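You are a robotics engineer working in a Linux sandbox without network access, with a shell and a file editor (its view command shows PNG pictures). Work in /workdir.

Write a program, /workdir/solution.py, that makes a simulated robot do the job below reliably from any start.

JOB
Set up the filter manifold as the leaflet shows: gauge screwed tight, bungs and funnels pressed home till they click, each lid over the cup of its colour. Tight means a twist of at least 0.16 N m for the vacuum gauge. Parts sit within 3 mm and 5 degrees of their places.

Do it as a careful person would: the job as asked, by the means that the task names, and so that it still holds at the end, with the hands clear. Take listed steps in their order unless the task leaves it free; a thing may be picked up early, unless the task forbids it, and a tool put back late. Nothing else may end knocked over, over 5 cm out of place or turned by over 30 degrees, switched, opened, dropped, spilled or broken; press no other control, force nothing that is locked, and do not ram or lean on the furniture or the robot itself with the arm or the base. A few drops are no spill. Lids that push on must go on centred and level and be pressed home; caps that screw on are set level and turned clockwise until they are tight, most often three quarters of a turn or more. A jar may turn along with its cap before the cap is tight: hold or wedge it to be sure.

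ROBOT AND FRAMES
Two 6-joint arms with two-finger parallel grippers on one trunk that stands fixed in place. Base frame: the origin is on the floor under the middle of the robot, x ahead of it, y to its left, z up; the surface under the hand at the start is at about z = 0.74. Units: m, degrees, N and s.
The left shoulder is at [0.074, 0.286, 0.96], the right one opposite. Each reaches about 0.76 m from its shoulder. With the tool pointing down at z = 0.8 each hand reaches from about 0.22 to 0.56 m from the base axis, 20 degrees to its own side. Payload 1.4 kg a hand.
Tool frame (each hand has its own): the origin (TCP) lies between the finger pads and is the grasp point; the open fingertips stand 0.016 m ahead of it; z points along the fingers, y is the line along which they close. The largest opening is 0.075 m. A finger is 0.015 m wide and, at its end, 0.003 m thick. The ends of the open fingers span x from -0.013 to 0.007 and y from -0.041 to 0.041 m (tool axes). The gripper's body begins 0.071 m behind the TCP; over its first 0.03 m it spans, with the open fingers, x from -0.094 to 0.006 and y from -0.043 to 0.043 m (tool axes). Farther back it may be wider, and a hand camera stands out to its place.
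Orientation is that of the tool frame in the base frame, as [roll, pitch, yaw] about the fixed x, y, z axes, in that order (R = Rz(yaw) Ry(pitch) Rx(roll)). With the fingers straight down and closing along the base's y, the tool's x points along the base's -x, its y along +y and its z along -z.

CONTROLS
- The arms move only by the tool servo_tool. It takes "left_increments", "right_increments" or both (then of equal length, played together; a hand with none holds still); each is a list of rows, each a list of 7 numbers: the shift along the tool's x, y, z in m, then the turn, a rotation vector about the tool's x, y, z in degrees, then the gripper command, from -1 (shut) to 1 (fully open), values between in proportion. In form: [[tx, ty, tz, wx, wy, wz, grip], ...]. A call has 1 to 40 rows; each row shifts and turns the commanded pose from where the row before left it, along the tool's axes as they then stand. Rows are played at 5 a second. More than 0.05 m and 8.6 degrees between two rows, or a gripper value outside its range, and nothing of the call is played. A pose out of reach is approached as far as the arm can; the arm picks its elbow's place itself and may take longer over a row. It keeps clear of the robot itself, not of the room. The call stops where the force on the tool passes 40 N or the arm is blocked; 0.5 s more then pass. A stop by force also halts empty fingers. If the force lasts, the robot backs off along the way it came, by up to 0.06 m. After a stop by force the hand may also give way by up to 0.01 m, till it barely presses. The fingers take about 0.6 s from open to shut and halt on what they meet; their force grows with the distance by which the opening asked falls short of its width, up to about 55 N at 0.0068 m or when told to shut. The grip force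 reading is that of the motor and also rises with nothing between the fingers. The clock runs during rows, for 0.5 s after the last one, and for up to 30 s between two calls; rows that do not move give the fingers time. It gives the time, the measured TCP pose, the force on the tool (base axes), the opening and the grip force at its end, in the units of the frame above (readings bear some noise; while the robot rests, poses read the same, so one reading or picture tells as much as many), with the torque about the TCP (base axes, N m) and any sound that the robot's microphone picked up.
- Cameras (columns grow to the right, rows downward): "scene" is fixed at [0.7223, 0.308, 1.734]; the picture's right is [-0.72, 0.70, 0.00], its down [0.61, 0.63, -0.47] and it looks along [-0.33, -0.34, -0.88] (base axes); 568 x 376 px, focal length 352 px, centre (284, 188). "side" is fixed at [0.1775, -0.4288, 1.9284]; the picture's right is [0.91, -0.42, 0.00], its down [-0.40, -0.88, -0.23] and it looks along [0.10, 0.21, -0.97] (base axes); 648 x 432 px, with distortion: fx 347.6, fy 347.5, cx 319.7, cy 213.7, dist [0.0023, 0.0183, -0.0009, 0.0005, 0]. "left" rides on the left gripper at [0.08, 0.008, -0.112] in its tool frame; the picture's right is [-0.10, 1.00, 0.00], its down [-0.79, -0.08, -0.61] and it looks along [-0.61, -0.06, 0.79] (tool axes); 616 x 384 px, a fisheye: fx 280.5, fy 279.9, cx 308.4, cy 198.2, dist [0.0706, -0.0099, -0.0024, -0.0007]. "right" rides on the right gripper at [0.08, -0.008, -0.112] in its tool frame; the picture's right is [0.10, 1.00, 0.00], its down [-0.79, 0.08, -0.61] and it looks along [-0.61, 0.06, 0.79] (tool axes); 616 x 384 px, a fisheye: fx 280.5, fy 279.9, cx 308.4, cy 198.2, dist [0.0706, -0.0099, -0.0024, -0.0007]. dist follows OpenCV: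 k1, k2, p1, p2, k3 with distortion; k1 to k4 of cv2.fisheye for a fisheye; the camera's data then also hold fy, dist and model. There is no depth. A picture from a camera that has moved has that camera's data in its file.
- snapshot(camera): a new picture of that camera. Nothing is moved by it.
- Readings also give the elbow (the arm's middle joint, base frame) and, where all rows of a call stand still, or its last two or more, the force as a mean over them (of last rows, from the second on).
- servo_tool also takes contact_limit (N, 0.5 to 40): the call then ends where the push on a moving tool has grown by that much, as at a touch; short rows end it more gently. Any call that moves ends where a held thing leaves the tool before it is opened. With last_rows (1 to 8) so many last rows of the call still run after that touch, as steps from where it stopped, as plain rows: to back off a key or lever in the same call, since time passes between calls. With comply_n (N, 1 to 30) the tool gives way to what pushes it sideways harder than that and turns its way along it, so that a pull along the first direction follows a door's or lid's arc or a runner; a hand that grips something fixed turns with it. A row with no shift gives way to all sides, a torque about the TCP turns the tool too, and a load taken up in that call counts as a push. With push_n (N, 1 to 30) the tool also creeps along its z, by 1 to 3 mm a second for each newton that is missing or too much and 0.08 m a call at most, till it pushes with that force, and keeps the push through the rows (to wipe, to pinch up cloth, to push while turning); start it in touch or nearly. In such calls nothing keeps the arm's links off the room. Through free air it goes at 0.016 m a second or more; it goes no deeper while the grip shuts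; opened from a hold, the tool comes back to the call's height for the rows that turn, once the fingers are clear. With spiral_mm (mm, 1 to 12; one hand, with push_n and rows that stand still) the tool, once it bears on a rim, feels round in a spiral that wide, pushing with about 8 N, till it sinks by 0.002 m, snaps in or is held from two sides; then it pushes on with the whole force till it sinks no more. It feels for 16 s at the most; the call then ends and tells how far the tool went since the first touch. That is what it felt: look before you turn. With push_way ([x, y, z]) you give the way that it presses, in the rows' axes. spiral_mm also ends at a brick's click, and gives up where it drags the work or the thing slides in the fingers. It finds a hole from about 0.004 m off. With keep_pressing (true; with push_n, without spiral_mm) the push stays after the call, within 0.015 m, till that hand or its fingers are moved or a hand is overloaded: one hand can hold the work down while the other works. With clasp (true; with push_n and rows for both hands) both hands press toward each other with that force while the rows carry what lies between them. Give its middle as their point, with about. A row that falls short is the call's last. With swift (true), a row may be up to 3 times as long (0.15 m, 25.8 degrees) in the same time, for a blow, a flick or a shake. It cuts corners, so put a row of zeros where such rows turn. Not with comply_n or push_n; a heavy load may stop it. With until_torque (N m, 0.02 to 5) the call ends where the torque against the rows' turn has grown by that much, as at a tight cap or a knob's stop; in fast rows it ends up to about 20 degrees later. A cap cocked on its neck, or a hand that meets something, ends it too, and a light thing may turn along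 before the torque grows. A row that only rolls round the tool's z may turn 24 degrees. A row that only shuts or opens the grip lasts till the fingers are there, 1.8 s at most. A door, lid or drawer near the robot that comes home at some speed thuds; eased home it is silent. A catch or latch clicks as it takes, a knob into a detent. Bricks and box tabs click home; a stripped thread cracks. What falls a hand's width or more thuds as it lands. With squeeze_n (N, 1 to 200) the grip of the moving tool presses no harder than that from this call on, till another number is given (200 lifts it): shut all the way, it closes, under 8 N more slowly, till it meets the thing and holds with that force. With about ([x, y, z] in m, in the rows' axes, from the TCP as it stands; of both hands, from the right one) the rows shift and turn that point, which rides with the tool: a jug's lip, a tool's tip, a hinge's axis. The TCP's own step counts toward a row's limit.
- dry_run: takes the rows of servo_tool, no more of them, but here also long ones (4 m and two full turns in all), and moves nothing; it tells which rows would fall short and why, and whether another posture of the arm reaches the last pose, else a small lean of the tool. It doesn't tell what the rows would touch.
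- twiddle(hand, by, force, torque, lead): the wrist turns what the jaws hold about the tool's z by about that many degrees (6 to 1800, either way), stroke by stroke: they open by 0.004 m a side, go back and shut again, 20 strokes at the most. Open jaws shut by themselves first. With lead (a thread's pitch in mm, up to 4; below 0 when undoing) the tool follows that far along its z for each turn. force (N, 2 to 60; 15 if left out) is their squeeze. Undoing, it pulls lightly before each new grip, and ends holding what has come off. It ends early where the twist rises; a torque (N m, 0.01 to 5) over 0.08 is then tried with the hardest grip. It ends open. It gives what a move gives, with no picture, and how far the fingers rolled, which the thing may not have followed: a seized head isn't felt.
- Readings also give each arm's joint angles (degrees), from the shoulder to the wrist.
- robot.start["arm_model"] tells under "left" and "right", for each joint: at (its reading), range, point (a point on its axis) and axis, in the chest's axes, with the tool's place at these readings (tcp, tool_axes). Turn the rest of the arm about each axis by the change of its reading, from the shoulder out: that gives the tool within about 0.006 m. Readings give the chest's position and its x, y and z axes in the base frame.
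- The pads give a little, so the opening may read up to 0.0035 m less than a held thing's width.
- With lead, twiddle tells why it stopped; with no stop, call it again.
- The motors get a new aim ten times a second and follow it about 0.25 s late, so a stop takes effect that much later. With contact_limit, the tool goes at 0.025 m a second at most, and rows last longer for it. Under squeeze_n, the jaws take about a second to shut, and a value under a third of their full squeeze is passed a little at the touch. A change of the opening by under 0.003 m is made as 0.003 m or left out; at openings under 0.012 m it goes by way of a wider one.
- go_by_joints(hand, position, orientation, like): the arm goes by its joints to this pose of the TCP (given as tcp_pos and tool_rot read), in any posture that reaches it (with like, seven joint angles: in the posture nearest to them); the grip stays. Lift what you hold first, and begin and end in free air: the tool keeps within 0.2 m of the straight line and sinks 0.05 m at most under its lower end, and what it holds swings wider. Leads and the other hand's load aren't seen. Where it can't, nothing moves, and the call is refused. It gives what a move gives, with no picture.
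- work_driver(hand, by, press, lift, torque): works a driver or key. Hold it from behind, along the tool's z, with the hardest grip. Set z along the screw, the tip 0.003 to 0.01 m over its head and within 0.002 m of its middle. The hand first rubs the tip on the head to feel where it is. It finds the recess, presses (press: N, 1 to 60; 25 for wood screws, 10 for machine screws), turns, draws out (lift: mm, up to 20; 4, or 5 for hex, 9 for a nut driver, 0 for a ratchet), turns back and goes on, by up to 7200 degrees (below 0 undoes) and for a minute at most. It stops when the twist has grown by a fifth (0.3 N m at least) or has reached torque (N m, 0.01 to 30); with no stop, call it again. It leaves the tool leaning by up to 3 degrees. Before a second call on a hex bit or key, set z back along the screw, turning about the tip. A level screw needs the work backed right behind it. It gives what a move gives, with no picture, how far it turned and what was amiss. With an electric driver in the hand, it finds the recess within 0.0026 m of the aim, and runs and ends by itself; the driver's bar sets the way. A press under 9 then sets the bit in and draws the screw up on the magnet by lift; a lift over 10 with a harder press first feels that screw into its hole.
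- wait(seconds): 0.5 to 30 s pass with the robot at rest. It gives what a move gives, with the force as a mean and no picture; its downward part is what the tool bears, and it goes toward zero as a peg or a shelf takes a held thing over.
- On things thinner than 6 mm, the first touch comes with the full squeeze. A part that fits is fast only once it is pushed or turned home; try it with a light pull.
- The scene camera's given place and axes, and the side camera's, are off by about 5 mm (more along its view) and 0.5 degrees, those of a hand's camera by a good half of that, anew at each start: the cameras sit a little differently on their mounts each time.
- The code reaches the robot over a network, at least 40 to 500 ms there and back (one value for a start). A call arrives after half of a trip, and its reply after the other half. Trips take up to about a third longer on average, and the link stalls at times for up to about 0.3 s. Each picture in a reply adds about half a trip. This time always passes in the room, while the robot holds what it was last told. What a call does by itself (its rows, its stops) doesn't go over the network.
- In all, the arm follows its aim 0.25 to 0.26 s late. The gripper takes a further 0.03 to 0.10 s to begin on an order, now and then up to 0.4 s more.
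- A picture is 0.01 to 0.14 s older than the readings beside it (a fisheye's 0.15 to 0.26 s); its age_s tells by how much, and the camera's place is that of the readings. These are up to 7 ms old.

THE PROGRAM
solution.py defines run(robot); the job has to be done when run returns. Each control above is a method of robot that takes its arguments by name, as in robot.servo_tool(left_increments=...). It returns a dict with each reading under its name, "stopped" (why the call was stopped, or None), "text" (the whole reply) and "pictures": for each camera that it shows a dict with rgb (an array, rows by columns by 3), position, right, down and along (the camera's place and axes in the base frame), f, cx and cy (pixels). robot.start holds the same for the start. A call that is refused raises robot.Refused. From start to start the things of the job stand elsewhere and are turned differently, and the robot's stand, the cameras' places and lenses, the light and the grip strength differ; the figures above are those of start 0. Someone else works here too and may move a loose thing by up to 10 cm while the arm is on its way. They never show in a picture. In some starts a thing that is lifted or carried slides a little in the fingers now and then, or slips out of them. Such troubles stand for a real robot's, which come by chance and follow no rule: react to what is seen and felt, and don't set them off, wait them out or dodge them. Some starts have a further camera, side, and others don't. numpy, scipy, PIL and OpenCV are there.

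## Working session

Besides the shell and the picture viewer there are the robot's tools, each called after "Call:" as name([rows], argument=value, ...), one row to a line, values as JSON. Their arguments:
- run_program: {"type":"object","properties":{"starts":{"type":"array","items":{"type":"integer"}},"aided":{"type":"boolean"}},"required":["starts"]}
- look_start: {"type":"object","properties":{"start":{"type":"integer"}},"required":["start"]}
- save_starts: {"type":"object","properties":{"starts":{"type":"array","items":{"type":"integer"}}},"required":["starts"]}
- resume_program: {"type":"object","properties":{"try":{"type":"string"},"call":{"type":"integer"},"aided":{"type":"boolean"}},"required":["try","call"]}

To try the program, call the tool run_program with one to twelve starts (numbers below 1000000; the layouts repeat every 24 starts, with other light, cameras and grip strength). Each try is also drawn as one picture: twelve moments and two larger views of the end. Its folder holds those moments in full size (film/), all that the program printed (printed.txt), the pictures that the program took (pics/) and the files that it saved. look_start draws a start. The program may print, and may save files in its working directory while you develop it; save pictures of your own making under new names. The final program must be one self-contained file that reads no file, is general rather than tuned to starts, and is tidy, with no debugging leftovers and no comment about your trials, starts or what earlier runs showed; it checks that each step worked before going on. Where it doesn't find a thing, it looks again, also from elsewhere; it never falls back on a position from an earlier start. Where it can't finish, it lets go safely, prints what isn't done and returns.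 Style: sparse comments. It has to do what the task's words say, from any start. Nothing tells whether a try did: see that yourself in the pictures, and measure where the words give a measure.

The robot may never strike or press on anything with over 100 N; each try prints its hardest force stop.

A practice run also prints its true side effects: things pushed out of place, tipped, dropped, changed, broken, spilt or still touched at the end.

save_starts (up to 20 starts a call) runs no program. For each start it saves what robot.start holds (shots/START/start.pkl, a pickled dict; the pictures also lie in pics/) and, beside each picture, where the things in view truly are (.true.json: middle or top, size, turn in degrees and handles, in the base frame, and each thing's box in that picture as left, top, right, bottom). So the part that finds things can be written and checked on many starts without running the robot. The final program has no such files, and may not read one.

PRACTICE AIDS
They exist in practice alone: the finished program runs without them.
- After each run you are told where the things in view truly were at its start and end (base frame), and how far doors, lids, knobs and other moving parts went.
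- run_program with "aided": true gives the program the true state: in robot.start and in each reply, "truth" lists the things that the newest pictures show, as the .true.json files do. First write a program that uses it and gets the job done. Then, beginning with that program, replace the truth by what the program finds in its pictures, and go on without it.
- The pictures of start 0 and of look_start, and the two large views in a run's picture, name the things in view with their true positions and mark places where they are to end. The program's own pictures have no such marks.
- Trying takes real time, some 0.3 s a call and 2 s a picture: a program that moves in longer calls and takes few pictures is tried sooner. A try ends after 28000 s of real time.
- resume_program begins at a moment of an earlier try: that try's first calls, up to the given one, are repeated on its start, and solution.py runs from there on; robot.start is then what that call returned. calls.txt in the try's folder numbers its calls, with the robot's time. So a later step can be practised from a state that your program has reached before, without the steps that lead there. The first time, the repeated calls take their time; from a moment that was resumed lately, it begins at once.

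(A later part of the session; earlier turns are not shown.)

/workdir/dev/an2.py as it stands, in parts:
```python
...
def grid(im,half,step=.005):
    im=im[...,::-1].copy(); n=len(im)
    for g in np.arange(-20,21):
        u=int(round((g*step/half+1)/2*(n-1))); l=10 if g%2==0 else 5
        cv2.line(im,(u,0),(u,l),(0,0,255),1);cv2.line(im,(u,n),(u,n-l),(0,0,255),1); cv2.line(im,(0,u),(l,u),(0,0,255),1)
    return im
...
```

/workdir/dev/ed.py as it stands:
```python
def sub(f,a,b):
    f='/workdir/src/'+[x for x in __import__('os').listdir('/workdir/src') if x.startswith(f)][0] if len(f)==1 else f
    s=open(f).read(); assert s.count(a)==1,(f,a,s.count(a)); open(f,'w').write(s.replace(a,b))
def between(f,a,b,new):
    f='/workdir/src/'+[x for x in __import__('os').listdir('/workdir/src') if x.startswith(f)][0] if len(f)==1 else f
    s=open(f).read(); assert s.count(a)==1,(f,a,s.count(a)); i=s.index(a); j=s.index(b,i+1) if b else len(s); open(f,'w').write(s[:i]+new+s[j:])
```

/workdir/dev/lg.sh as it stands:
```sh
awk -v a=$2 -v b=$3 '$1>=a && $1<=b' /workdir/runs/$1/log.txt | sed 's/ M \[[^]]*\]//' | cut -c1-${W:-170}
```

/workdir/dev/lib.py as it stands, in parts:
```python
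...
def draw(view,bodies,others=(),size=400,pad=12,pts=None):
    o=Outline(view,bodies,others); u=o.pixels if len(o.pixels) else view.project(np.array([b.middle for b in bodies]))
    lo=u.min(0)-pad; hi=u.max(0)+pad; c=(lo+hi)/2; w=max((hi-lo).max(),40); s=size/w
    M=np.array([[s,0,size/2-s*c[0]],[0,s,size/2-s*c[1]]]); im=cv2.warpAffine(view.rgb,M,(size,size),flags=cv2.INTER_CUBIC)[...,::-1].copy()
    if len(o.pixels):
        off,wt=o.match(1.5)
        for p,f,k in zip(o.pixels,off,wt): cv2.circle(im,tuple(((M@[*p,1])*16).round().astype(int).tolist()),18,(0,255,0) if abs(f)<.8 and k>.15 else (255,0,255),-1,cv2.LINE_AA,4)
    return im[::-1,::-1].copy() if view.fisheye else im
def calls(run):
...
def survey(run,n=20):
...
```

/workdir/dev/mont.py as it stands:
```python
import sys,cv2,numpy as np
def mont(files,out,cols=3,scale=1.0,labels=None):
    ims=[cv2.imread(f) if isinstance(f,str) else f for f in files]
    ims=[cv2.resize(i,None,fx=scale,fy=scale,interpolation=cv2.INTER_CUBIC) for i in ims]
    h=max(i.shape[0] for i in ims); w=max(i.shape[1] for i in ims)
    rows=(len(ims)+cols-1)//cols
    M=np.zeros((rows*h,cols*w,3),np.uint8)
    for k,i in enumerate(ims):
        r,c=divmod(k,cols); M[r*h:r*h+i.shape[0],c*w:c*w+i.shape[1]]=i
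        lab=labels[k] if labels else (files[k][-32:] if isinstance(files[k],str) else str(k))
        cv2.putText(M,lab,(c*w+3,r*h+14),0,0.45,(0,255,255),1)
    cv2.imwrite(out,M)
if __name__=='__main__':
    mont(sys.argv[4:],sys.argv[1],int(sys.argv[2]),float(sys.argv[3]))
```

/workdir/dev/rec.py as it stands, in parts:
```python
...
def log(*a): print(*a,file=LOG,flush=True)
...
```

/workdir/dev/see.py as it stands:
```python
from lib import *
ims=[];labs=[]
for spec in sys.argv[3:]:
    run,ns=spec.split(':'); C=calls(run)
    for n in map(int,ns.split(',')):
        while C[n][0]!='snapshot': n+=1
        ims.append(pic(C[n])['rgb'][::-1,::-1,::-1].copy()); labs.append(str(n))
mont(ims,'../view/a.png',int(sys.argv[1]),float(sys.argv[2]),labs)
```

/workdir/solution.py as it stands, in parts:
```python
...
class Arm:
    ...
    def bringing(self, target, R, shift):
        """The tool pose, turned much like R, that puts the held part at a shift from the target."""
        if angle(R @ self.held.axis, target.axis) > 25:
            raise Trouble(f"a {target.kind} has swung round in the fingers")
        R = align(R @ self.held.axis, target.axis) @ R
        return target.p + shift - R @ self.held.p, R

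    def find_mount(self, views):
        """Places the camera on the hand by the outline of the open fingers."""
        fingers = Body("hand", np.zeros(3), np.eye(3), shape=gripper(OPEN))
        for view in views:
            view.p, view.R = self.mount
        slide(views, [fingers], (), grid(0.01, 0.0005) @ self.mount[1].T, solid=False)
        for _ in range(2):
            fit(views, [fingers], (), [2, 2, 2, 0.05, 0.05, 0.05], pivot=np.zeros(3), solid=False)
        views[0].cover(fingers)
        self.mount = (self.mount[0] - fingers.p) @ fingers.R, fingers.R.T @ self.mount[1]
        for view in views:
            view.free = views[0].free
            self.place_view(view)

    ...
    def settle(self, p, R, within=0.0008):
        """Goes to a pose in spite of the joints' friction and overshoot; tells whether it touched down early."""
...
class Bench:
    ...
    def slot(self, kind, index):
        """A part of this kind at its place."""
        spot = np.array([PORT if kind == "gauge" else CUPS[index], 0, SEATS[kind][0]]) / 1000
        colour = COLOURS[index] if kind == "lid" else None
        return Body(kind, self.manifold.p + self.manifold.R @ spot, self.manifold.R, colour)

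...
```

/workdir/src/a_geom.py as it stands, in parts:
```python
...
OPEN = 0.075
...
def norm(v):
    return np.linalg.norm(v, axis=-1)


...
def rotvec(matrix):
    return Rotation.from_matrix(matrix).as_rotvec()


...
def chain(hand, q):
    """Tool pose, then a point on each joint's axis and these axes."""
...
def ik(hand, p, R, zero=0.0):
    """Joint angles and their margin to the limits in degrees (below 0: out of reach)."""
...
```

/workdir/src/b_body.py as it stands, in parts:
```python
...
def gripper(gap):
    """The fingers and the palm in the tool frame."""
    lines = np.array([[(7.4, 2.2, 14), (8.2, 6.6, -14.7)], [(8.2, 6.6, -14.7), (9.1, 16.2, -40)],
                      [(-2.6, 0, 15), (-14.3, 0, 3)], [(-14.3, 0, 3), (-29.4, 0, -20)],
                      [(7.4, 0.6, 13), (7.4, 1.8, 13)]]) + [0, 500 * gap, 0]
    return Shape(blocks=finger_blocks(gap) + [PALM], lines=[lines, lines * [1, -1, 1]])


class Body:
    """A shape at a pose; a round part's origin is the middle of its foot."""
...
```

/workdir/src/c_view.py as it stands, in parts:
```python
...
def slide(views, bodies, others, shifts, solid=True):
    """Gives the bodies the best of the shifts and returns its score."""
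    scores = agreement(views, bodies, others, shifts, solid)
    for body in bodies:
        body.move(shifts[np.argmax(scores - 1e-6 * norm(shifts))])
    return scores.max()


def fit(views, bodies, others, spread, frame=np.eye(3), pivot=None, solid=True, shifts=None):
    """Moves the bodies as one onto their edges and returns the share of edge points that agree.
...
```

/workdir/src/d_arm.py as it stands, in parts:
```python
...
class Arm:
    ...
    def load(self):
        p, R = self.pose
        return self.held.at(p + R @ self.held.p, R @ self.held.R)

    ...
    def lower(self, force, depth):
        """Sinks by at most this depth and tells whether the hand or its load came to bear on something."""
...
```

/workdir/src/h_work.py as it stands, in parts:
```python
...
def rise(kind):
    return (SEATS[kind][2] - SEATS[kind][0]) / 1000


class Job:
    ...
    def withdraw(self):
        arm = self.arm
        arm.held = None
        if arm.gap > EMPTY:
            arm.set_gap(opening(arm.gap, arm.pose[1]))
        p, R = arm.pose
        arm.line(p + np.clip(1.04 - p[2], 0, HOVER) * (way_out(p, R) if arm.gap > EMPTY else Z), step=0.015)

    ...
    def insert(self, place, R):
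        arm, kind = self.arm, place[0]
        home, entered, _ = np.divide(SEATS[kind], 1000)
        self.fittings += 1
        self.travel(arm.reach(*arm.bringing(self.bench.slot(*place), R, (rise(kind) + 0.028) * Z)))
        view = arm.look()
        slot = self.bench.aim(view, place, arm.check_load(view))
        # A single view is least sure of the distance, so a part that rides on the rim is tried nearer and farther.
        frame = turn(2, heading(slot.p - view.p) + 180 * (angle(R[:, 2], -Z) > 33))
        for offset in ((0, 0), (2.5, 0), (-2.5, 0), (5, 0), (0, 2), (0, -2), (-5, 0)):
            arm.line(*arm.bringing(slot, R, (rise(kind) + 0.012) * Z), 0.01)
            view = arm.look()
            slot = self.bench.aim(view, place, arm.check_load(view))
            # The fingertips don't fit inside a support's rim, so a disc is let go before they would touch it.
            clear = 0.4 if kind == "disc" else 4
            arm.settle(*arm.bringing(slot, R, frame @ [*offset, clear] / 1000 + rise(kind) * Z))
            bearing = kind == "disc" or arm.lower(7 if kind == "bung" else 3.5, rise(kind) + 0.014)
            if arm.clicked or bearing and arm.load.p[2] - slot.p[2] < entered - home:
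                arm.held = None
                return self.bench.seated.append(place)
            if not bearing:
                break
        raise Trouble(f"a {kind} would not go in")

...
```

```bash
cd /workdir/dev; W=260 sh lg.sh 045_start179 396 428; cat > calls.py <<'E'
import pickle,sys,numpy as np
np.set_printoptions(precision=2,suppress=True,linewidth=200)
f=open('/workdir/runs/%s/calls.pkl'%sys.argv[1],'rb'); C=[]
try:
    while 1: C.append(pickle.load(f))
except EOFError: pass
for i in range(int(sys.argv[2]),int(sys.argv[3])+1):
    n,k,r=C[i]
    if n!='servo_tool': print(i,n); continue
    h='left' if 'left_increments' in k else 'right'; a=np.array(k[h+'_increments'])
    print(i,len(a),(a.sum(0)[:6]*[1e3,1e3,1e3,1,1,1]).round(1),a[-1,6].round(2),[x for x in k if 'incre' not in x],r['time'],r[h+'_tcp_pos'],r[h+'_tool_rot'],r[h+'_ft_force'],r[h+'_joint angles'],r[h+'_finger_gap'],(r['stopped'] or '')[:20])
E
python calls.py 045_start179 408 426; python see.py 2 1 045_start179:413,422,423,424
```

```text
396 572   settle 9 left 0.3 0.1 6.5
398 573   sight -5.3 0.5 0.5 q 0.70 
406 582   settle 8 left 1.6 0.7 6.4
408 582   sight -5.0 1.1 1.0 q 0.70 
416 591   settle 8 left 1.6 0.2 6.1
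416 591 TROUBLE a disc would not go in p 455.7 -291.6 889.6 F [4.0, 1.2, 0.7] gap 38.6 
417 592 TROUBLE stopped in row 1 (right hand): the force on the tool passed its limit at 344 N (the readings are from after the stop); the commanded pose is now the measured one p 416.5 -288.7 919.8 F [5.0, 1.2, -0.2] gap 38.6 
417 592 SEARCH {('disc', None): 1}
418 592   REACH far as the arm can: row 1 (row 1: joint 4 at its end (1 is at the shoulder); short by 0.014 m and 8.0 degrees) [ 10.  44.  64.  89.  98. -35.]
418 592   HEARD thud
419 593   REACH far as the arm can: row 1 (row 1: joint 4 at its end (1 is at the shoulder); short by 0.016 m and 8.0 degrees) [ 10.  44.  64.  89.  98. -35.]
420 594   REACH far as the arm can: row 1 (row 1: joint 4 at its end (1 is at the shoulder); short by 0.015 m and 8.0 degrees) [ 10.  44.  64.  89.  98. -35.]
420 594 TROUBLE the arm fell short p 417.1 -288.5 919.3 F [4.8, 1.4, -0.5] gap 74.6 
422 600   REACH far as the arm can: row 1 (row 1: joint 4 at its end (1 is at the shoulder); short by 0.012 m and 4.0 degrees) [ 10.  44.  64.  89.  98. -35.]
422 600 SEARCH {('disc', None): 1}
423 601   REACH far as the arm can: row 1 (row 1: joint 4 at its end (1 is at the shoulder); short by 0.009 m and 7.0 degrees) [ 10.  44.  64.  89.  98. -35.]
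424 602   REACH far as the arm can: row 1 (row 1: joint 4 at its end (1 is at the shoulder); short by 0.009 m and 7.0 degrees) [ 10.  44.  64.  89.  98. -35.]
425 603   REACH  far as the arm can: row 1 (row 1: joint 4 at its end (1 is at the shoulder); short by 0.01 m and 7.0 degrees) [ 10.  44.  64.  89.  98. -35.]
425 603 TROUBLE the arm fell short p 417.1 -288.5 919.3 F [4.5, 0.1, -0.5] gap 74.6 
425 603   withdraw p 417.1 -288.5 919.3 F [4.5, 0.1, -0.5] gap 74.6 
427 604   REACH far as the arm can: row 1 (row 1: joint 4 at its end (1 is at the shoulder); short by 0.014 m and 4.0 degrees) [ 10.  44.  64.  89.  98. -35.]
427 604 SEARCH {('disc', None): 1}
428 605   REACH  far as the arm can: row 1 (row 1: joint 4 at its end (1 is at the shoulder); short by 0.01 m and 7.0 degrees) [ 10.  44.  64.  89.  98. -35.]
408 snapshot
409 2 [ 1.4 -0.4  7.7  0.1 -0.1  0.2] -1.0 [] 583.9 [0.4502, -0.2895, 0.8831] [180.0, -14.7, -133.8] [7.0, 1.9, 6.9] [9.0, 49.1, 0.0, 61.0, 81.8, 98.8, -36.2] 0.0386 
410 2 [-0.9 -1.1  4.2 -0.2  0.1 -0. ] -1.0 [] 584.9 [0.4506, -0.2902, 0.8825] [179.9, -14.8, -133.8] [3.4, 2.7, 9.3] [9.0, 49.1, 0.0, 61.0, 81.7, 98.8, -36.3] 0.0386 
411 2 [ 0.8 -0.  -2.9  0.  -0.   0. ] -1.0 [] 585.9 [0.4499, -0.291, 0.8831] [179.7, -14.9, -133.9] [-7.1, 0.0, 1.9] [8.9, 49.2, 0.0, 60.9, 82.1, 98.8, -36.3] 0.0386 
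412 2 [-0.5 -0.4 -0.8  0.1 -0.1 -0.1] -1.0 [] 586.9 [0.4502, -0.2913, 0.8832] [179.4, -15.0, -134.0] [-5.5, 1.1, 1.6] [8.7, 49.6, 0.0, 60.2, 82.6, 98.6, -36.3] 0.0386 
413 2 [-0.5 -0.1 -0.7  0.5 -0.2 -0.2] -1.0 [] 587.8 [0.4497, -0.2909, 0.8834] [179.6, -15.1, -133.8] [4.4, 0.7, 3.5] [8.9, 49.4, 0.0, 60.5, 82.4, 98.8, -36.3] 0.0386 
414 2 [-0.6 -0.5 -0.6  0.2 -0.3 -0. ] -1.0 [] 588.8 [0.4499, -0.2905, 0.8835] [179.7, -15.0, -133.7] [4.4, 1.7, 2.9] [8.9, 49.2, 0.0, 60.7, 82.2, 98.8, -36.4] 0.0386 
415 2 [-0.3 -0.6 -0.5  0.1 -0.2  0.1] -1.0 [] 589.8 [0.45, -0.2913, 0.8834] [179.7, -15.0, -133.8] [1.1, -0.1, 1.2] [8.8, 49.3, 0.0, 60.7, 82.3, 98.8, -36.4] 0.0386 
416 2 [-0.6 -0.2 -0.6  0.1 -0.2 -0. ] -1.0 [] 590.8 [0.4526, -0.2904, 0.8839] [-179.7, -14.3, -133.8] [4.0, 1.2, 0.7] [8.9, 49.0, 0.0, 60.8, 81.5, 98.8, -36.4] 0.0386 
417 2 [0. 0. 0. 0. 0. 0.] -1.0 [] 591.6 [0.4135, -0.2878, 0.915] [175.7, -18.7, -133.5] [5.0, 1.2, -0.2] [9.6, 44.5, 0.0, 63.9, 89.4, 97.6, -35.0] 0.0386 stopped in row 1 (ri
418 6 [-27.2  64.8 -34.5  -1.1 -16.7  34.4] 1.0 [] 592.4 [0.4141, -0.2876, 0.9145] [175.8, -18.6, -133.5] [3.3, 1.2, 0.6] [9.6, 44.5, 0.0, 63.8, 89.2, 97.6, -35.0] 0.0746 
419 6 [-26.6  64.9 -34.8  -1.2 -16.5  34.4] 1.0 [] 593.1 [0.4141, -0.2876, 0.9145] [175.8, -18.6, -133.5] [4.8, 0.6, -0.1] [9.6, 44.5, 0.0, 63.8, 89.2, 97.6, -35.0] 0.0746 
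420 6 [-26.6  64.9 -34.8  -1.2 -16.5  34.4] 1.0 [] 593.9 [0.4141, -0.2876, 0.9145] [175.8, -18.6, -133.5] [4.8, 1.4, -0.5] [9.6, 44.5, 0.0, 63.8, 89.2, 97.6, -35.0] 0.0746 
421 2 [0. 0. 0. 0. 0. 0.] -1.0 [] 599.5 [0.4141, -0.2876, 0.9145] [175.8, -18.6, -133.5] [4.2, 1.2, 0.8] [9.6, 44.5, 0.0, 63.9, 89.2, 97.6, -35.0] 0.0 
422 6 [ 16.4  -0.8 -65.8   8.8  -9.7   2.2] -1.0 [] 600.3 [0.4141, -0.2876, 0.9145] [175.8, -18.6, -133.5] [3.8, 0.6, 0.5] [9.6, 44.5, 0.0, 63.9, 89.2, 97.6, -35.0] 0.0 
423 7 [-19.5  49.3 -32.9  -1.7 -16.5  37.3] 1.0 [] 601.1 [0.4141, -0.2876, 0.9145] [175.8, -18.6, -133.5] [3.6, 0.2, -1.0] [9.6, 44.5, 0.0, 63.9, 89.2, 97.6, -35.0] 0.0746 
424 7 [-19.5  49.3 -32.9  -1.7 -16.5  37.3] 1.0 [] 601.9 [0.4141, -0.2876, 0.9145] [175.8, -18.6, -133.5] [4.8, 0.8, 0.7] [9.6, 44.5, 0.0, 63.9, 89.2, 97.6, -35.0] 0.0746 
425 7 [-19.5  49.3 -32.9  -1.7 -16.5  37.3] 1.0 [] 602.7 [0.4141, -0.2876, 0.9145] [175.8, -18.6, -133.5] [4.5, 0.1, -0.5] [9.6, 44.5, 0.0, 63.9, 89.2, 97.6, -35.0] 0.0746 
426 2 [0. 0. 0. 0. 0. 0.] 1.0 [] 603.7 [0.4141, -0.2876, 0.9145] [175.8, -18.6, -133.5] [3.6, 1.2, 0.6] [9.6, 44.5, 0.0, 63.9, 89.2, 97.6, -35.0] 0.0746 Traceback (most recent call last):
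  File "/workdir/dev/see.py", line 6, in <module>
    while C[n][0]!='snapshot': n+=1
          ~^^^
IndexError: list index out of range
```

```bash
cd /workdir/dev; W=200 sh lg.sh 045_start179 325 396; python see.py 2 1 045_start179:344,408; python calls.py 045_start179 347 357 | cut -c1-200
```

```text
327 501   inspect ('support', 2) True -0.7 0.4 -0.2 tilt 2.9 q 0.70 true 
327 501 CARRY right  disc at 575.5 -527.5 745.0 tilt 0 pitch 12 roll -112 cost 0.2 -> ('disc', 1) pitch 12 roll -39 cost 0.3 grip (40, 1.5, 7, 0, 0) cpu 34
329 506   refit disc -15.7 -0.4 -0.9 q 0.60
332 509   refit disc 8.4 1.9 0.3 q 0.78
341 518   settle 9 left 1.6 1.0 5.5
342 518   refit disc -0.2 -0.1 0.0 q 0.64
343 521   shut p 568.8 -524.5 763.9 F [-1.7, -0.1, 1.3] gap 38.6 
347 525   sight -4.0 1.2 1.5 q 0.72 
349 527   sight -4.7 2.2 0.2 q 0.70 
357 535   settle 8 left 0.1 1.3 6.6
359 536   sight -5.0 0.7 0.8 q 0.70 
364 542   settle 5 left 0.5 0.0 6.3
366 543   sight -4.9 0.3 0.9 q 0.67 
374 551   settle 8 left 1.4 -0.1 5.8
376 552   sight -5.2 1.3 0.3 q 0.68 
385 562   settle 9 left -0.5 2.4 6.5
387 563   sight -5.2 0.6 1.2 q 0.67 
396 572   settle 9 left 0.3 0.1 6.5
347 snapshot
348 3 [-3.   5.1 18.1 -0.9  1.2  0.1] -1.0 [] 526.9 [0.4547, -0.2871, 0.8901] [179.8, -14.8, -133.9] [-4.3, -1.9, -0.6] [9.2, 50.5, 0.0, 56.9, 84.7, 98.6, -35.9] 0.0386 
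349 snapshot
350 3 [-3.8  1.6 11.4 -0.  -0.1 -0.1] -1.0 [] 528.6 [0.4538, -0.2865, 0.8825] [-179.8, -15.4, -133.8] [3.7, 1.0, 8.3] [9.6, 50.8, 0.0, 58.3, 83.2, 99.3, -35.6] 0.0386 
351 2 [ 0.8 -0.  -2.9  0.  -0.   0. ] -1.0 [] 529.5 [0.4538, -0.2865, 0.883] [-179.8, -15.4, -133.8] [-4.8, -0.5, 2.0] [9.6, 50.8, 0.0, 58.2, 83.4, 99.3, -35.6] 0.0386 
352 2 [-0.5  0.5 -0.7 -0.4 -0.7 -0. ] -1.0 [] 530.5 [0.454, -0.287, 0.8835] [-179.7, -15.0, -134.0] [4.7, 0.6, 4.6] [9.4, 50.3, 0.0, 58.8, 82.8, 99.2, -35.6] 0.0386 
353 2 [-0.7  0.8 -0.5 -0.5 -0.3 -0.2] -1.0 [] 531.5 [0.4539, -0.2861, 0.8834] [-179.8, -14.9, -133.7] [-1.5, -0.8, 0.9] [9.5, 50.3, 0.0, 58.9, 82.8, 99.0, -35.8] 0.0386 
354 2 [-0.3  0.3 -0.4 -0.5 -0.2  0.1] -1.0 [] 532.5 [0.4543, -0.2837, 0.8835] [179.3, -14.2, -133.9] [-4.3, -0.2, 0.8] [9.4, 50.6, 0.0, 58.0, 83.3, 97.9, -35.8] 0.0386 
355 2 [ 0.9 -0.6 -0.1  0.5  0.5 -0.1] -1.0 [] 533.5 [0.4543, -0.2838, 0.8835] [179.3, -14.5, -133.8] [-4.4, -1.5, 1.1] [9.5, 50.8, 0.0, 57.7, 83.6, 98.1, -35.8] 0.0386 
356 2 [ 0.9 -0.5 -0.1  0.5  0.2 -0. ] -1.0 [] 534.5 [0.4541, -0.284, 0.8837] [179.6, -14.6, -133.7] [5.6, 1.2, 4.3] [9.5, 50.6, 0.0, 58.1, 83.4, 98.3, -35.8] 0.0386 
357 2 [ 0.7 -0.5  0.   0.1  0.1  0.1] -1.0 [] 535.4 [0.4541, -0.284, 0.8837] [179.6, -14.6, -133.7] [5.2, 0.3, 3.6] [9.5, 50.6, 0.0, 58.1, 83.4, 98.3, -35.8] 0.0386 
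```

View /workdir/view/a.png

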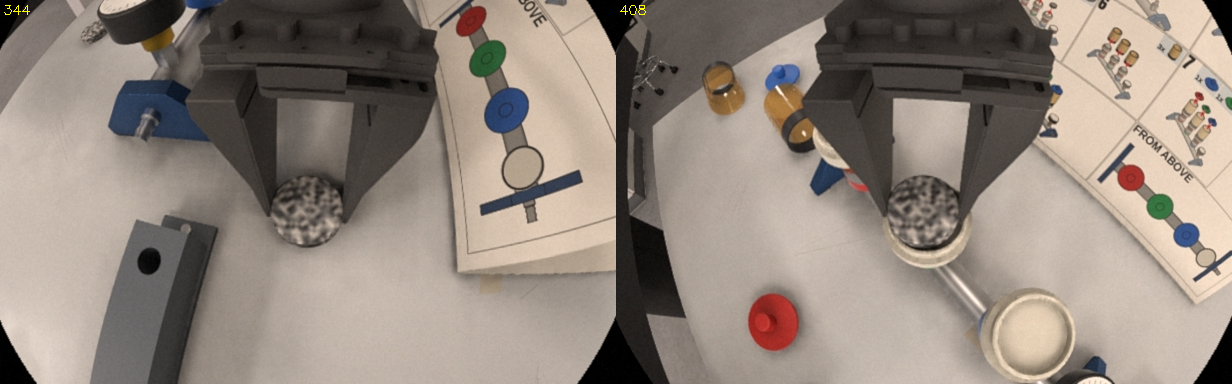

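```bash
cd /workdir/dev; grep -n 'CARRY\|shut\|SURVEY' ../runs/045_start179/log.txt | cut -c1-170 | head -18; python - <<'E'
import re
L=open('/workdir/runs/045_start179/log.txt').read().splitlines()
for i,l in enumerate(L[:-1]):
    if 'above' in l and 'above' not in L[i+1]: print(l[:140])
    if 'inspect' in l.lower(): print(l[:100])
E
python calls.py 045_start179 330 343 | cut -c1-175; cat fits.py | head -20; ls ../runs/045_start179 | grep fit_3[45]
```

```text
1:47 58 SURVEY {} q 0.61 ['leaflet', 'rack']
2:47 58 CARRY right  gauge at 439.1 -826.9 758.5 tilt 0 pitch 42 roll -16 cost 0.4 -> ('gauge', 0) pitch 42 roll 3 cost 0.3 grip (48, 16, 4, 0, 0) cpu 22
6:56 90   shut p 439.5 -825.5 770.2 F [-0.1, -0.1, 0.7] M [-0.03, -0.01, 0.02] gap 46.5 
16:78 119   shut p 464.0 -453.4 828.7 F [-0.6, -0.7, 0.9] M [-0.07, -0.28, 0.08] gap 46.5 
26:125 248 CARRY right  bung at 262.4 -0.8 754.0 tilt 0 pitch 0 roll -15 cost 0.0 -> ('bung', 0) pitch 0 roll 2 cost 0.0 grip (38, 18.5, 11, 0, 0) cpu 24
30:132 258   shut p 256.3 1.7 776.1 F [-0.6, -0.1, 0.7] M [-0.03, 0.02, -0.02] gap 35.0 
50:163 297 CARRY right  bung at 249.3 68.2 754.0 tilt 0 pitch 0 roll -9 cost 0.0 -> ('bung', 1) pitch 0 roll 2 cost 0.0 grip (38, 18.5, 11, 0, 0) cpu 26
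54:176 312   shut p 244.0 69.8 774.3 F [1.2, 0.3, 0.5] M [0.0, -0.02, -0.03] gap 35.3 
76:208 354 CARRY right  bung at 328.9 -83.5 754.0 tilt 0 pitch 0 roll 2 cost 0.0 -> ('bung', 2) pitch 0 roll 1 cost 0.0 grip (38, 18.5, 11, 0, 0) cpu 28
80:215 362   shut p 326.2 -81.4 775.8 F [-0.1, -1.1, 0.9] M [0.04, 0.0, 0.01] gap 34.7 
93:239 392 CARRY right  support at 402.2 -704.0 768.0 tilt 0 pitch 12 roll -1 cost 0.0 -> ('support', 0) pitch 12 roll 2 cost 0.0 grip (54, 35, 7, 0, 0) cpu 29
97:248 402   shut p 402.4 -704.1 790.3 F [-0.3, -0.5, -0.4] M [-0.01, 0.02, 0.01] gap 52.5 
110:271 432 CARRY right  support at 395.4 -610.6 768.0 tilt 0 pitch 0 roll 5 cost 0.0 -> ('support', 1) pitch 0 roll 2 cost 0.0 grip (54, 35, 7, 0, 0) cpu 31
114:281 444   shut p 395.8 -611.8 788.3 F [2.0, -2.3, 2.1] M [-0.01, -0.03, -0.06] gap 52.8 
127:298 466 CARRY right  support at 299.1 -573.5 768.0 tilt 0 pitch 0 roll -0 cost 0.0 -> ('support', 2) pitch 0 roll 1 cost 0.0 grip (54, 35, 7, 0, 0) cpu 32
131:306 475   shut p 299.5 -575.8 788.5 F [2.2, -1.5, 3.4] M [0.0, -0.04, 0.03] gap 52.5 
143:327 501 CARRY right  disc at 575.5 -527.5 745.0 tilt 0 pitch 12 roll -112 cost 0.2 -> ('disc', 1) pitch 12 roll -39 cost 0.3 grip (40, 1.5, 7, 0, 0) cpu 34
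148:343 521   shut p 568.8 -524.5 763.9 F [-1.7, -0.1, 1.3] M [-0.03, 0.05, 0.01] gap 38.6 
66 103   press 3.5 p 471.1 -461.1 835.9 F [-4.2, 1.7, 5.6] M [-0.05, 0.05, -0.01] gap 45.5  above 5.1
70 110   inspect ('gauge', 0) True 1.8 0.2 1.2 tilt 1.0 q 0.81 true 
72 113   inspect ('gauge', 0) True 1.7 0.3 1.7 tilt 0.7 q 0.86 true 
77 117   inspect ('gauge', 0) True 1.3 0.3 2.4 tilt 0.4 q 0.87 true 
142 270   press 7 p 454.3 -203.2 842.9 F [-3.3, -1.6, 6.0] M [0.16, 0.01, 0.0] gap 36.3  above 3.3
152 282   inspect ('bung', 0) True 0.1 0.1 0.5 tilt 0.8 q 0.69 true 
154 284   inspect ('bung', 0) True -0.4 -0.1 1.4 tilt 1.1 q 0.87 true 
186 325   press 7 p 456.7 -293.8 843.1 F [2.0, 1.0, 9.1] M [-0.18, -0.04, 0.03] gap 34.3  above 4.7
196 338   inspect ('bung', 1) True 0.2 0.1 -0.2 tilt 0.8 q 0.84 true 
198 340   inspect ('bung', 1) True -0.0 0.0 0.7 tilt 0.2 q 0.86 true 
231 380   press 7 p 461.9 -383.4 843.9 F [-0.9, 0.1, 7.3] M [0.02, 0.06, 0.02] gap 36.0  above -0.8
268 428   press 3.5 p 453.3 -201.2 859.2 F [1.6, -0.4, 7.4] M [0.06, 0.0, 0.0] gap 52.5  above -0.8
271 432   inspect ('support', 0) True -1.0 0.9 -0.3 tilt 1.2 q 0.76 true 
295 462   press 3.5 p 458.0 -293.3 856.4 F [0.3, 1.1, 5.8] M [-0.05, -0.01, -0.02] gap 52.8  above -0.9
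298 466   inspect ('support', 1) True -0.5 0.1 -0.7 tilt 2.0 q 0.72 true 
324 497   press 3.5 p 463.1 -384.5 856.6 F [-1.6, 0.9, 3.8] M [-0.04, 0.04, -0.02] gap 52.5  above -0.2
327 501   inspect ('support', 2) True -0.7 0.4 -0.2 tilt 2.9 q 0.70 true 
330 7 [-12.7  15.6  53.2  -0.9   0.3   0.1] 0.44 [] 508.0 [0.5543, -0.5245, 0.7684] [178.0, -12.6, -85.8] [6.7, -0.6, 0.4] [-16.4, 69.1, 0.0, 48.2, 60.2, 102.5, -110.6] 0.0545
331 2 [ 1.9 -1.4 -6.5  0.4  0.5  0. ] 0.44 [] 509.0 [0.5563, -0.5248, 0.7751] [178.3, -13.4, -85.7] [4.4, -1.7, -0.8] [-16.2, 68.5, 0.0, 48.1, 60.3, 103.1, -110.6] 0.0545 
332 snapshot
333 4 [-6.1 -8.6 20.7  0.1 -0.3  0.1] 0.44 [] 510.5 [0.5642, -0.5235, 0.7574] [178.3, -13.4, -85.4] [-6.2, 1.6, 2.4] [-15.8, 72.7, 0.0, 43.7, 60.4, 103.2, -110.5] 0.0545 
334 2 [-1.3 -0.4  3.9  0.  -0.3  0.4] 0.44 [] 511.5 [0.5639, -0.5238, 0.7568] [178.1, -13.3, -85.8] [-5.7, 2.1, 6.1] [-15.8, 73.5, 0.0, 42.4, 61.4, 103.2, -110.1] 0.0545 
335 2 [-1.3 -0.6  3.2  0.3 -0.2  0. ] 0.44 [] 512.5 [0.563, -0.5251, 0.7561] [178.2, -13.9, -85.9] [1.3, 0.9, 9.7] [-15.8, 73.0, 0.0, 43.7, 60.3, 103.7, -110.0] 0.0541 
336 2 [ 0.7  0.1 -2.9  0.   0.   0. ] 0.44 [] 513.5 [0.5632, -0.5251, 0.7566] [178.2, -13.9, -85.9] [-2.5, 1.5, 7.3] [-15.8, 73.0, 0.0, 43.6, 60.4, 103.7, -110.0] 0.0545 
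337 2 [ 0.7  0.1 -2.9  0.   0.   0. ] 0.44 [] 514.5 [0.5635, -0.525, 0.7574] [178.2, -13.9, -85.9] [-4.2, 2.5, 2.2] [-15.8, 72.9, 0.0, 43.5, 60.5, 103.7, -110.0] 0.0545 
338 2 [-1.1 -0.7 -0.9  0.3 -0.8 -0.1] 0.44 [] 515.5 [0.5637, -0.5247, 0.7574] [178.4, -13.5, -86.1] [-2.3, 0.4, 2.0] [-15.9, 72.9, 0.0, 43.4, 60.5, 103.2, -109.9] 0.0545 
339 2 [-0.9 -0.6 -0.8  0.1 -0.4 -0.3] 0.44 [] 516.5 [0.5661, -0.5225, 0.7578] [178.9, -12.2, -86.0] [-5.8, 0.2, 1.3] [-16.0, 73.3, 0.0, 42.1, 61.4, 101.8, -110.1] 0.0545 
340 2 [ 0.3  1.  -0.3 -0.4  0.9 -0.1] 0.44 [] 517.4 [0.5663, -0.522, 0.7578] [178.8, -12.4, -86.0] [-1.0, -0.6, 2.2] [-15.9, 73.4, 0.0, 41.9, 61.5, 102.0, -110.1] 0.0545 
341 2 [ 0.7  1.2 -0.2 -0.3  0.7 -0.1] 0.44 [] 518.4 [0.5661, -0.522, 0.7579] [178.5, -13.3, -85.6] [-2.4, 1.2, 1.6] [-15.6, 73.1, 0.0, 42.8, 60.8, 103.0, -110.2] 0.0545 
342 snapshot
343 2 [0. 0. 0. 0. 0. 0.] -1.0 ['squeeze_n'] 520.6 [0.5654, -0.523, 0.7576] [178.3, -13.7, -85.6] [-1.7, -0.1, 1.3] [-15.6, 73.2, 0.0, 42.8, 60.8, 103.4, -110.2] 0.0386 
import cv2,numpy as np,sys,glob
ims=[]
for spec in sys.argv[1:]:
    run,ns=spec.split(':')
    for n in ns.split(','):
        im=cv2.imread(glob.glob(f'/workdir/runs/{run}/fit_{int(n):03d}_*.jpg')[0]); cv2.putText(im,run[9:]+' '+n,(5,25),0,.8,(0,255,255),2); ims.append(im)
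while len(ims)%3: ims.append(0*ims[0])
m=np.vstack([np.hstack(ims[i:i+3]) for i in range(0,len(ims),3)]); s=1650/m.shape[1]
cv2.imwrite('/workdir/view/b.png',cv2.resize(m,None,fx=s,fy=s,interpolation=cv2.INTER_AREA))
fit_347_sight.jpg
fit_349_sight.jpg
fit_359_sight.jpg
```

```bash
cd /workdir/dev; cat lib.py | head -30; python - <<'E'
import pickle,glob,numpy as np
np.set_printoptions(precision=1,suppress=True,linewidth=200)
from scipy.spatial.transform import Rotation
D=[]
for d in sorted(glob.glob('/workdir/runs/0[34]*/cal.pkl')):
    try:
        K=pickle.load(open(d,'rb')); f=open(d.replace('cal.pkl','calls.pkl'),'rb'); C=[pickle.load(f) for _ in range(3)]
    except Exception: continue
    if C[1][0]!='snapshot': continue
    s=C[0][2]
    for i,h in enumerate(('left','right')):
        R=Rotation.from_euler('xyz',s[h+'_tool_rot'],degrees=True).as_matrix(); P=C[i+1][2]['pictures'][h]
        m=(np.array(P['position'])-s[h+'_tcp_pos'])@R
        D.append((d[14:26],h,(K[i][1][0]-m)*1e3,m*1e3,round(P['f'],1),K[i][0][2][:3]*.3))
a=np.array([x[2] for x in D]); print(len(a),a.mean(0),a.std(0),np.percentile(a[:,2],[0,2,10,50,90,98,100]))
for x in D:
    if abs(x[2][2])>5.5 or '179' in x[0] or '159' in x[0]: print(*x)
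E
```

```text
import glob,sys,pickle,time,os
sys.path.insert(0,'/workdir/dev')
from mont import mont
for _f in sorted(glob.glob('/workdir/src/*.py')): exec(compile(open(_f).read(),_f,'exec'))
np.set_printoptions(precision=4,suppress=True,linewidth=200)
def draw(view,bodies,others=(),size=400,pad=12,pts=None):
    o=Outline(view,bodies,others); u=o.pixels if len(o.pixels) else view.project(np.array([b.middle for b in bodies]))
    lo=u.min(0)-pad; hi=u.max(0)+pad; c=(lo+hi)/2; w=max((hi-lo).max(),40); s=size/w
    M=np.array([[s,0,size/2-s*c[0]],[0,s,size/2-s*c[1]]]); im=cv2.warpAffine(view.rgb,M,(size,size),flags=cv2.INTER_CUBIC)[...,::-1].copy()
    if len(o.pixels):
        off,wt=o.match(1.5)
        for p,f,k in zip(o.pixels,off,wt): cv2.circle(im,tuple(((M@[*p,1])*16).round().astype(int).tolist()),18,(0,255,0) if abs(f)<.8 and k>.15 else (255,0,255),-1,cv2.LINE_AA,4)
    return im[::-1,::-1].copy() if view.fisheye else im
def calls(run):
    out=[]; f=open(f'/workdir/runs/{run}/calls.pkl','rb')
    while True:
        try: out.append(pickle.load(f))
        except EOFError: break
    files=sorted((x for x in glob.glob(f'/workdir/runs/{run}/pics/*.png') if not os.path.basename(x).startswith('000')),key=lambda x:int(os.path.basename(x).split('_')[0]))
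    snaps=[c for c in out if c[0]=='snapshot']
    for c,x in zip(snaps,files): c[2]['pictures'][c[1]['camera']]['file']=x
    return out
def pic(c):
    p=dict(c[2]['pictures'][c[1]['camera']]); p['rgb']=cv2.imread(p['file'])[...,::-1].copy(); return p
def survey(run,n=20):
    C=calls(run); snaps=[c for c in C if c[0]=='snapshot']; it=iter(snaps)
    rb=type('R',(),dict(start=C[0][2],snapshot=lambda s,camera:{'pictures':{camera:pic(next(it))}}))()
    arms={h:Arm(rb,h) for h in SIDE}; views=[]; last=C[0][2]
    for c in C[3:]:
        if c[0]=='snapshot':
184 [ 0.5 -0.4 -0.2] [2.4 1.7 2.8] [-6.9 -5.7 -3.9 -0.3  3.4  5.5  7. ]
031_start103 left [-4.1  0.4  5.9] [  80.3    8.1 -112. ] 280.5 [-0.2  0.1  0. ]
031_start106 left [-2.3  0.8  5.7] [  80.2    8.3 -112.3] 280.5 [-0.2  0.1  0. ]
032_start103 left [-3.7  0.4  5.8] [  79.9    8.1 -111.9] 280.5 [-0.2  0.1  0. ]
036_start133 left [ 2.   1.8 -5.6] [  80.3    8.1 -112.2] 280.5 [-0.1  0.1  0. ]
036_start134 right [ 5.2 -0.3 -6.1] [  79.7   -7.3 -112.9] 280.5 [-0.   0.  -0.2]
041_start149 right [ 3.   0.9 -5.7] [  80.    -7.1 -113.2] 280.5 [-0.1 -0.   0. ]
041_start154 right [ 2.8  0.3 -6.9] [  79.9   -7.1 -113. ] 280.5 [-0.2  0.   0.1]
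042_start158 right [-0.1  2.3  7. ] [  79.9   -7.1 -113. ] 280.5 [-0.2  0.1 -0.1]
042_start159 left [-4.1  1.1  2.4] [  80.3    8.  -112.3] 280.5 [-0.1  0.   0. ]
042_start159 right [ 1.3 -0.2  1.6] [  80.3   -7.1 -113.1] 280.5 [-0.2  0.   0.1]
045_start170 left [-0.9 -0.4 -6.1] [  80.9    8.1 -111.7] 280.5 [-0.2  0.2  0.1]
045_start179 left [ 2.  -1.4 -2.8] [  80.2    8.3 -112.1] 280.5 [-0.2  0.1  0. ]
045_start179 right [0.8 2.1 1. ] [  79.5   -7.1 -112.2] 280.5 [ 0.8 -0.4 -0.7]
```

```bash
cd /workdir/dev; export OMP_NUM_THREADS=1 OPENBLAS_NUM_THREADS=1; sed -n 30,42p lib.py; cat > mnt.py <<'E'
exec(open('/workdir/dev/lib.py').read())
def mount(arm,views,depths):
    fingers = Body("hand", np.zeros(3), np.eye(3), shape=gripper(OPEN))
    for view in views: view.p, view.R = arm.mount
    sh=np.concatenate([grid(0.01, 0.0005)+d*Z for d in depths]) @ arm.mount[1].T
    s=slide(views, [fingers], (), sh, solid=False)
    for _ in range(2): q=fit(views, [fingers], (), [2, 2, 2, 0.05, 0.05, 0.05], pivot=np.zeros(3), solid=False)
    return fingers,s,q
ims=[]
for run in sys.argv[1:]:
    r=survey(run,21); arms,views=r[0],r[1]
    for arm in (arms.values() if isinstance(arms,dict) else arms):
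        own=[v for v in views if v.arm is arm]; t=time.time()
        a=mount(arm,own,[0]); b=mount(arm,own,np.arange(-14,15,2)/1000)
        print(run,arm.hand[0],(a[0].p@arm.mount[1]*1e3).round(1),'%.2f %.2f'%a[1:],(b[0].p@arm.mount[1]*1e3).round(1),'%.2f %.2f'%b[1:],'%.1fs'%(time.time()-t),'<<<'*bool(norm(a[0].p-b[0].p)>.001))
        if '179' in run and arm.hand=='right': ims+=[draw(own[3],[x[0]],size=560) for x in (a,b)]
if ims: cv2.imwrite('/workdir/view/a.png',np.hstack(ims))
E
python mnt.py $(cd ../runs; ls -d 045* 042*) > o1.txt; grep -c . o1.txt; grep '<<<\|Err' o1.txt; python - <<'E'
import re,numpy as np
a=np.array([[float(x) for x in re.findall(r'-?\d+\.\d*',l[13:])] for l in open('/workdir/dev/o1.txt')]); print(a.std(0).round(2),a.min(0),a.max(0))
E
```

```text
        if c[0]=='snapshot':
            a=arms[c[1]['camera']]; a.reply=last; views.append(a.view_of(pic(c)))
            if len(views)==n: break
        else: last=c[2]
    for a in arms.values(): a.find_mount([v for v in views if v.arm is a]); a.reply=last
    T={}
    for c in [C[0]]+snaps[:n+2]:
        for t in c[2].get('truth') or []:
            if not any(k[0]==t['name'] and norm(np.subtract(k[1],t['centre']))<.01 for k in T): T[t['name'],tuple(t['centre'])]=t
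    return list(arms.values()),views,list(T.values())
def views_of(run,cal='009_start0'):
    C=calls(run); snaps=[c for c in C if c[0]=='snapshot']; it=iter(snaps)
    rb=type('R',(),dict(start=C[0][2],snapshot=lambda s,camera:{'pictures':{camera:pic(next(it))}}))()
48
[0. 0. 0. 0. 0. 0. 0. 0. 0. 0. 0.] [0. 0. 0. 0. 0. 0. 0. 0. 0. 0. 0.] [0. 0. 0. 0. 0. 0. 0. 0. 0. 0. 0.]
```

View /workdir/view/a.png

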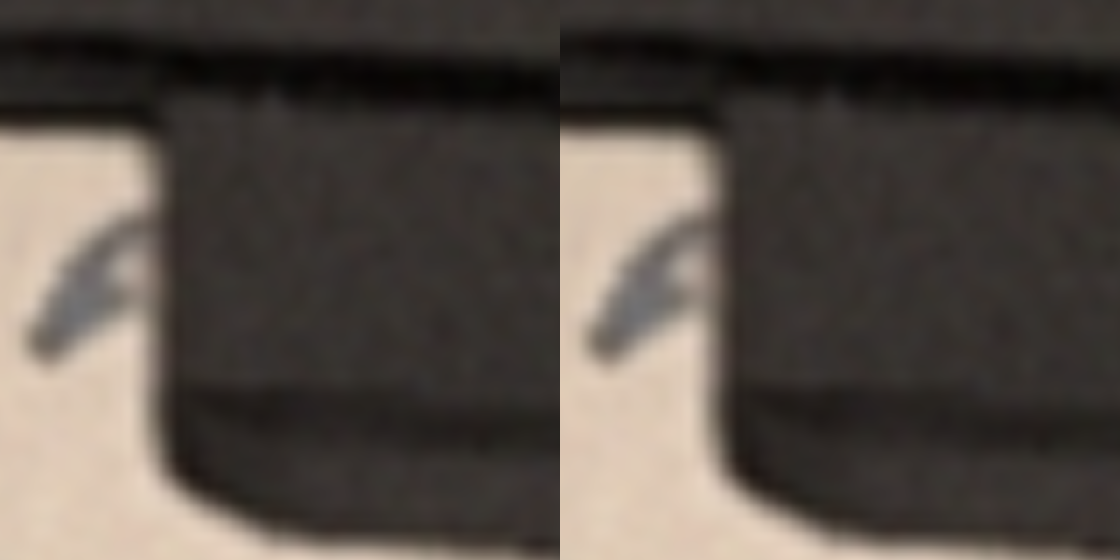

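```bash
cd /workdir/dev; export OMP_NUM_THREADS=1 OPENBLAS_NUM_THREADS=1; sed -i 's/^ims=\[\]/ims=[]; Arm.find_mount=lambda *a:None; _O=Outline.__init__; Outline.__init__=lambda s,v,b,o=(),solid=True:_O(s,v,b,o,False)/' mnt.py
python mnt.py $(cd ../runs; ls -d 045* 042*) > o1.txt; grep -c . o1.txt; grep '<<<\|Err' o1.txt; python - <<'E'
import re,numpy as np
a=np.array([[float(x) for x in re.findall(r'-?\d+\.\d*',l[13:])] for l in open('/workdir/dev/o1.txt')]); print(a.std(0).round(2),a.min(0),a.max(0),sep='\n')
E
```

```text
48
045_start179 r [-2.2  1.2 -0.4] 0.45 0.52 [-0.   0.1  9.1] 0.78 0.95 1.9s <<<
[1.69 2.07 3.56 0.12 0.07 1.65 2.07 3.79 0.02 0.01 0.25]
[-3.6  -4.5  -6.2   0.45  0.52 -3.6  -4.5  -6.2   0.76  0.95  1.1 ]
[3.8  4.8  6.8  0.83 0.99 3.8  4.8  9.1  0.86 0.99 1.9 ]
```

View /workdir/view/a.png

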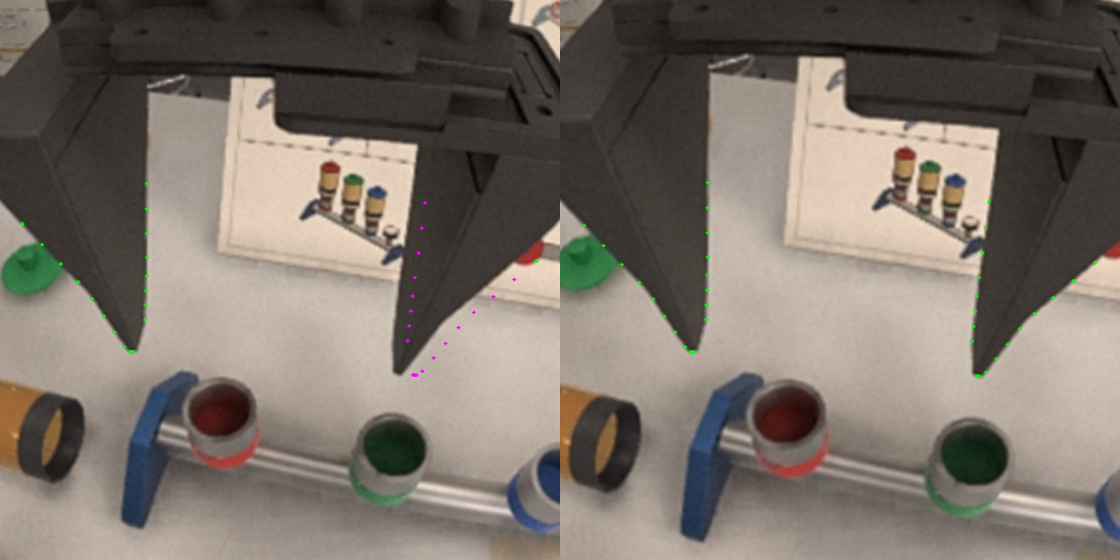

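```bash
cd /workdir/dev; export OMP_NUM_THREADS=1 OPENBLAS_NUM_THREADS=1
python - <<'E'
from ed import *
sub('d','''        slide(views, [fingers], (), grid(0.01, 0.0005) @ self.mount[1].T, solid=False)
''','''        shifts = np.concatenate([grid(0.01, 0.0005) + depth * Z for depth in np.linspace(-0.016, 0.016, 17)])
        slide(views, [fingers], (), shifts @ self.mount[1].T, solid=False)
''')
between('h',"            # The fingertips don't fit inside",'''                arm.held = None
                return self.bench.seated.append(place)''','''            # The fingertips don't fit inside a support's rim, so a disc is let go before they would touch it.
            pushed = kind != "disc"
            arm.settle(*arm.bringing(slot, R, frame @ [*offset, 4 if pushed else 0.6] / 1000 + rise(kind) * Z))
            bearing = pushed and arm.lower(7 if kind == "bung" else 3.5, rise(kind) + 0.014)
            if not pushed or arm.clicked or bearing and arm.load.p[2] - slot.p[2] < entered - home:
''')
E
grep -n -A24 'def insert' ../src/h_work.py; cd ..; cat src/a_geom.py > solution.py; cat >> solution.py <<'E'
def run(robot):
    r=robot.start
    for d in (0.5,1,1.5,2,3,4,6,8):
        p=np.array(r['right_tcp_pos']); R=Rotation.from_euler('xyz',r['right_tool_rot'],degrees=True).as_matrix()
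        q=ik('right',p,R)[0]; p2,R2,_,_=chain('right',q-[0,0,0,d,0,0])
        r=robot.servo_tool(right_increments=[[*map(float,(p2-p)@R),*map(float,np.degrees(rotvec(R.T@R2))),-1.],[0]*6+[-1]])
        print(d,q.round(1),r['right_joint angles'],[l[-90:] for l in r['text'].splitlines() if 'reach' in l])
        if r['right_joint angles'][4]<87: break
    print([j['range'] for j in robot.start.get('arm_model',{}).get('right',{}).get('joints',[])])
E
python - <<'E'
import pickle
s=pickle.load(open('/workdir/runs/045_start179/calls.pkl','rb'))[2]
m=s['arm_model']['right']; print({k:(v if k!='joints' else [j['range'] for j in v]) for k,v in m.items()} if isinstance(m,dict) else m)
E
```

```text
216:    def insert(self, place, R):
217-        arm, kind = self.arm, place[0]
218-        home, entered, _ = np.divide(SEATS[kind], 1000)
219-        self.fittings += 1
220-        self.travel(arm.reach(*arm.bringing(self.bench.slot(*place), R, (rise(kind) + 0.028) * Z)))
221-        view = arm.look()
222-        slot = self.bench.aim(view, place, arm.check_load(view))
223-        # A single view is least sure of the distance, so a part that rides on the rim is tried nearer and farther.
224-        frame = turn(2, heading(slot.p - view.p) + 180 * (angle(R[:, 2], -Z) > 33))
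225-        for offset in ((0, 0), (2.5, 0), (-2.5, 0), (5, 0), (0, 2), (0, -2), (-5, 0)):
226-            arm.line(*arm.bringing(slot, R, (rise(kind) + 0.012) * Z), 0.01)
227-            view = arm.look()
228-            slot = self.bench.aim(view, place, arm.check_load(view))
229-            # The fingertips don't fit inside a support's rim, so a disc is let go before they would touch it.
230-            pushed = kind != "disc"
231-            arm.settle(*arm.bringing(slot, R, frame @ [*offset, 4 if pushed else 0.6] / 1000 + rise(kind) * Z))
232-            bearing = pushed and arm.lower(7 if kind == "bung" else 3.5, rise(kind) + 0.014)
233-            if not pushed or arm.clicked or bearing and arm.load.p[2] - slot.p[2] < entered - home:
234-                arm.held = None
235-                return self.bench.seated.append(place)
236-            if not bearing:
237-                break
238-        raise Trouble(f"a {kind} would not go in")
239-
240-    def click(self, forces):
{'at': [-46.47, 3.38, 0.0, 100.21, 76.23, 90.44, -46.13], 'range': [[-148.0, 173.0], [-88.0, 118.0], [0.0, 0.0], [2.0, 175.0], [-88.0, 88.0], [2.0, 178.0], [-118.0, 118.0]], 'point': [[0.06, -0.3, -0.0409], [0.0738, -0.3145, 0.0], [0.0738, -0.3145, 0.0], [0.0845, -0.3258, 0.2635], [0.2583, -0.5086, 0.2643], [0.2856, -0.5375, 0.1904], [0.2583, -0.5091, 0.155]], 'axis': [[0.0, 0.0, 1.0], [0.725, 0.6888, 0.0], [0.0, 0.0, 0.0], [0.725, 0.6888, 0.0], [0.725, 0.6888, 0.0], [-0.6888, 0.725, -0.0032], [-0.0033, -0.0076, -1.0]], 'slides': [False, False, False, False, False, False, False], 'tcp': [0.2139, -0.5098, 0.0241], 'tool_axes': [[-1.0, 0.0059, 0.0033], [0.0059, 1.0, -0.0076], [-0.0033, -0.0076, -1.0]]}
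```

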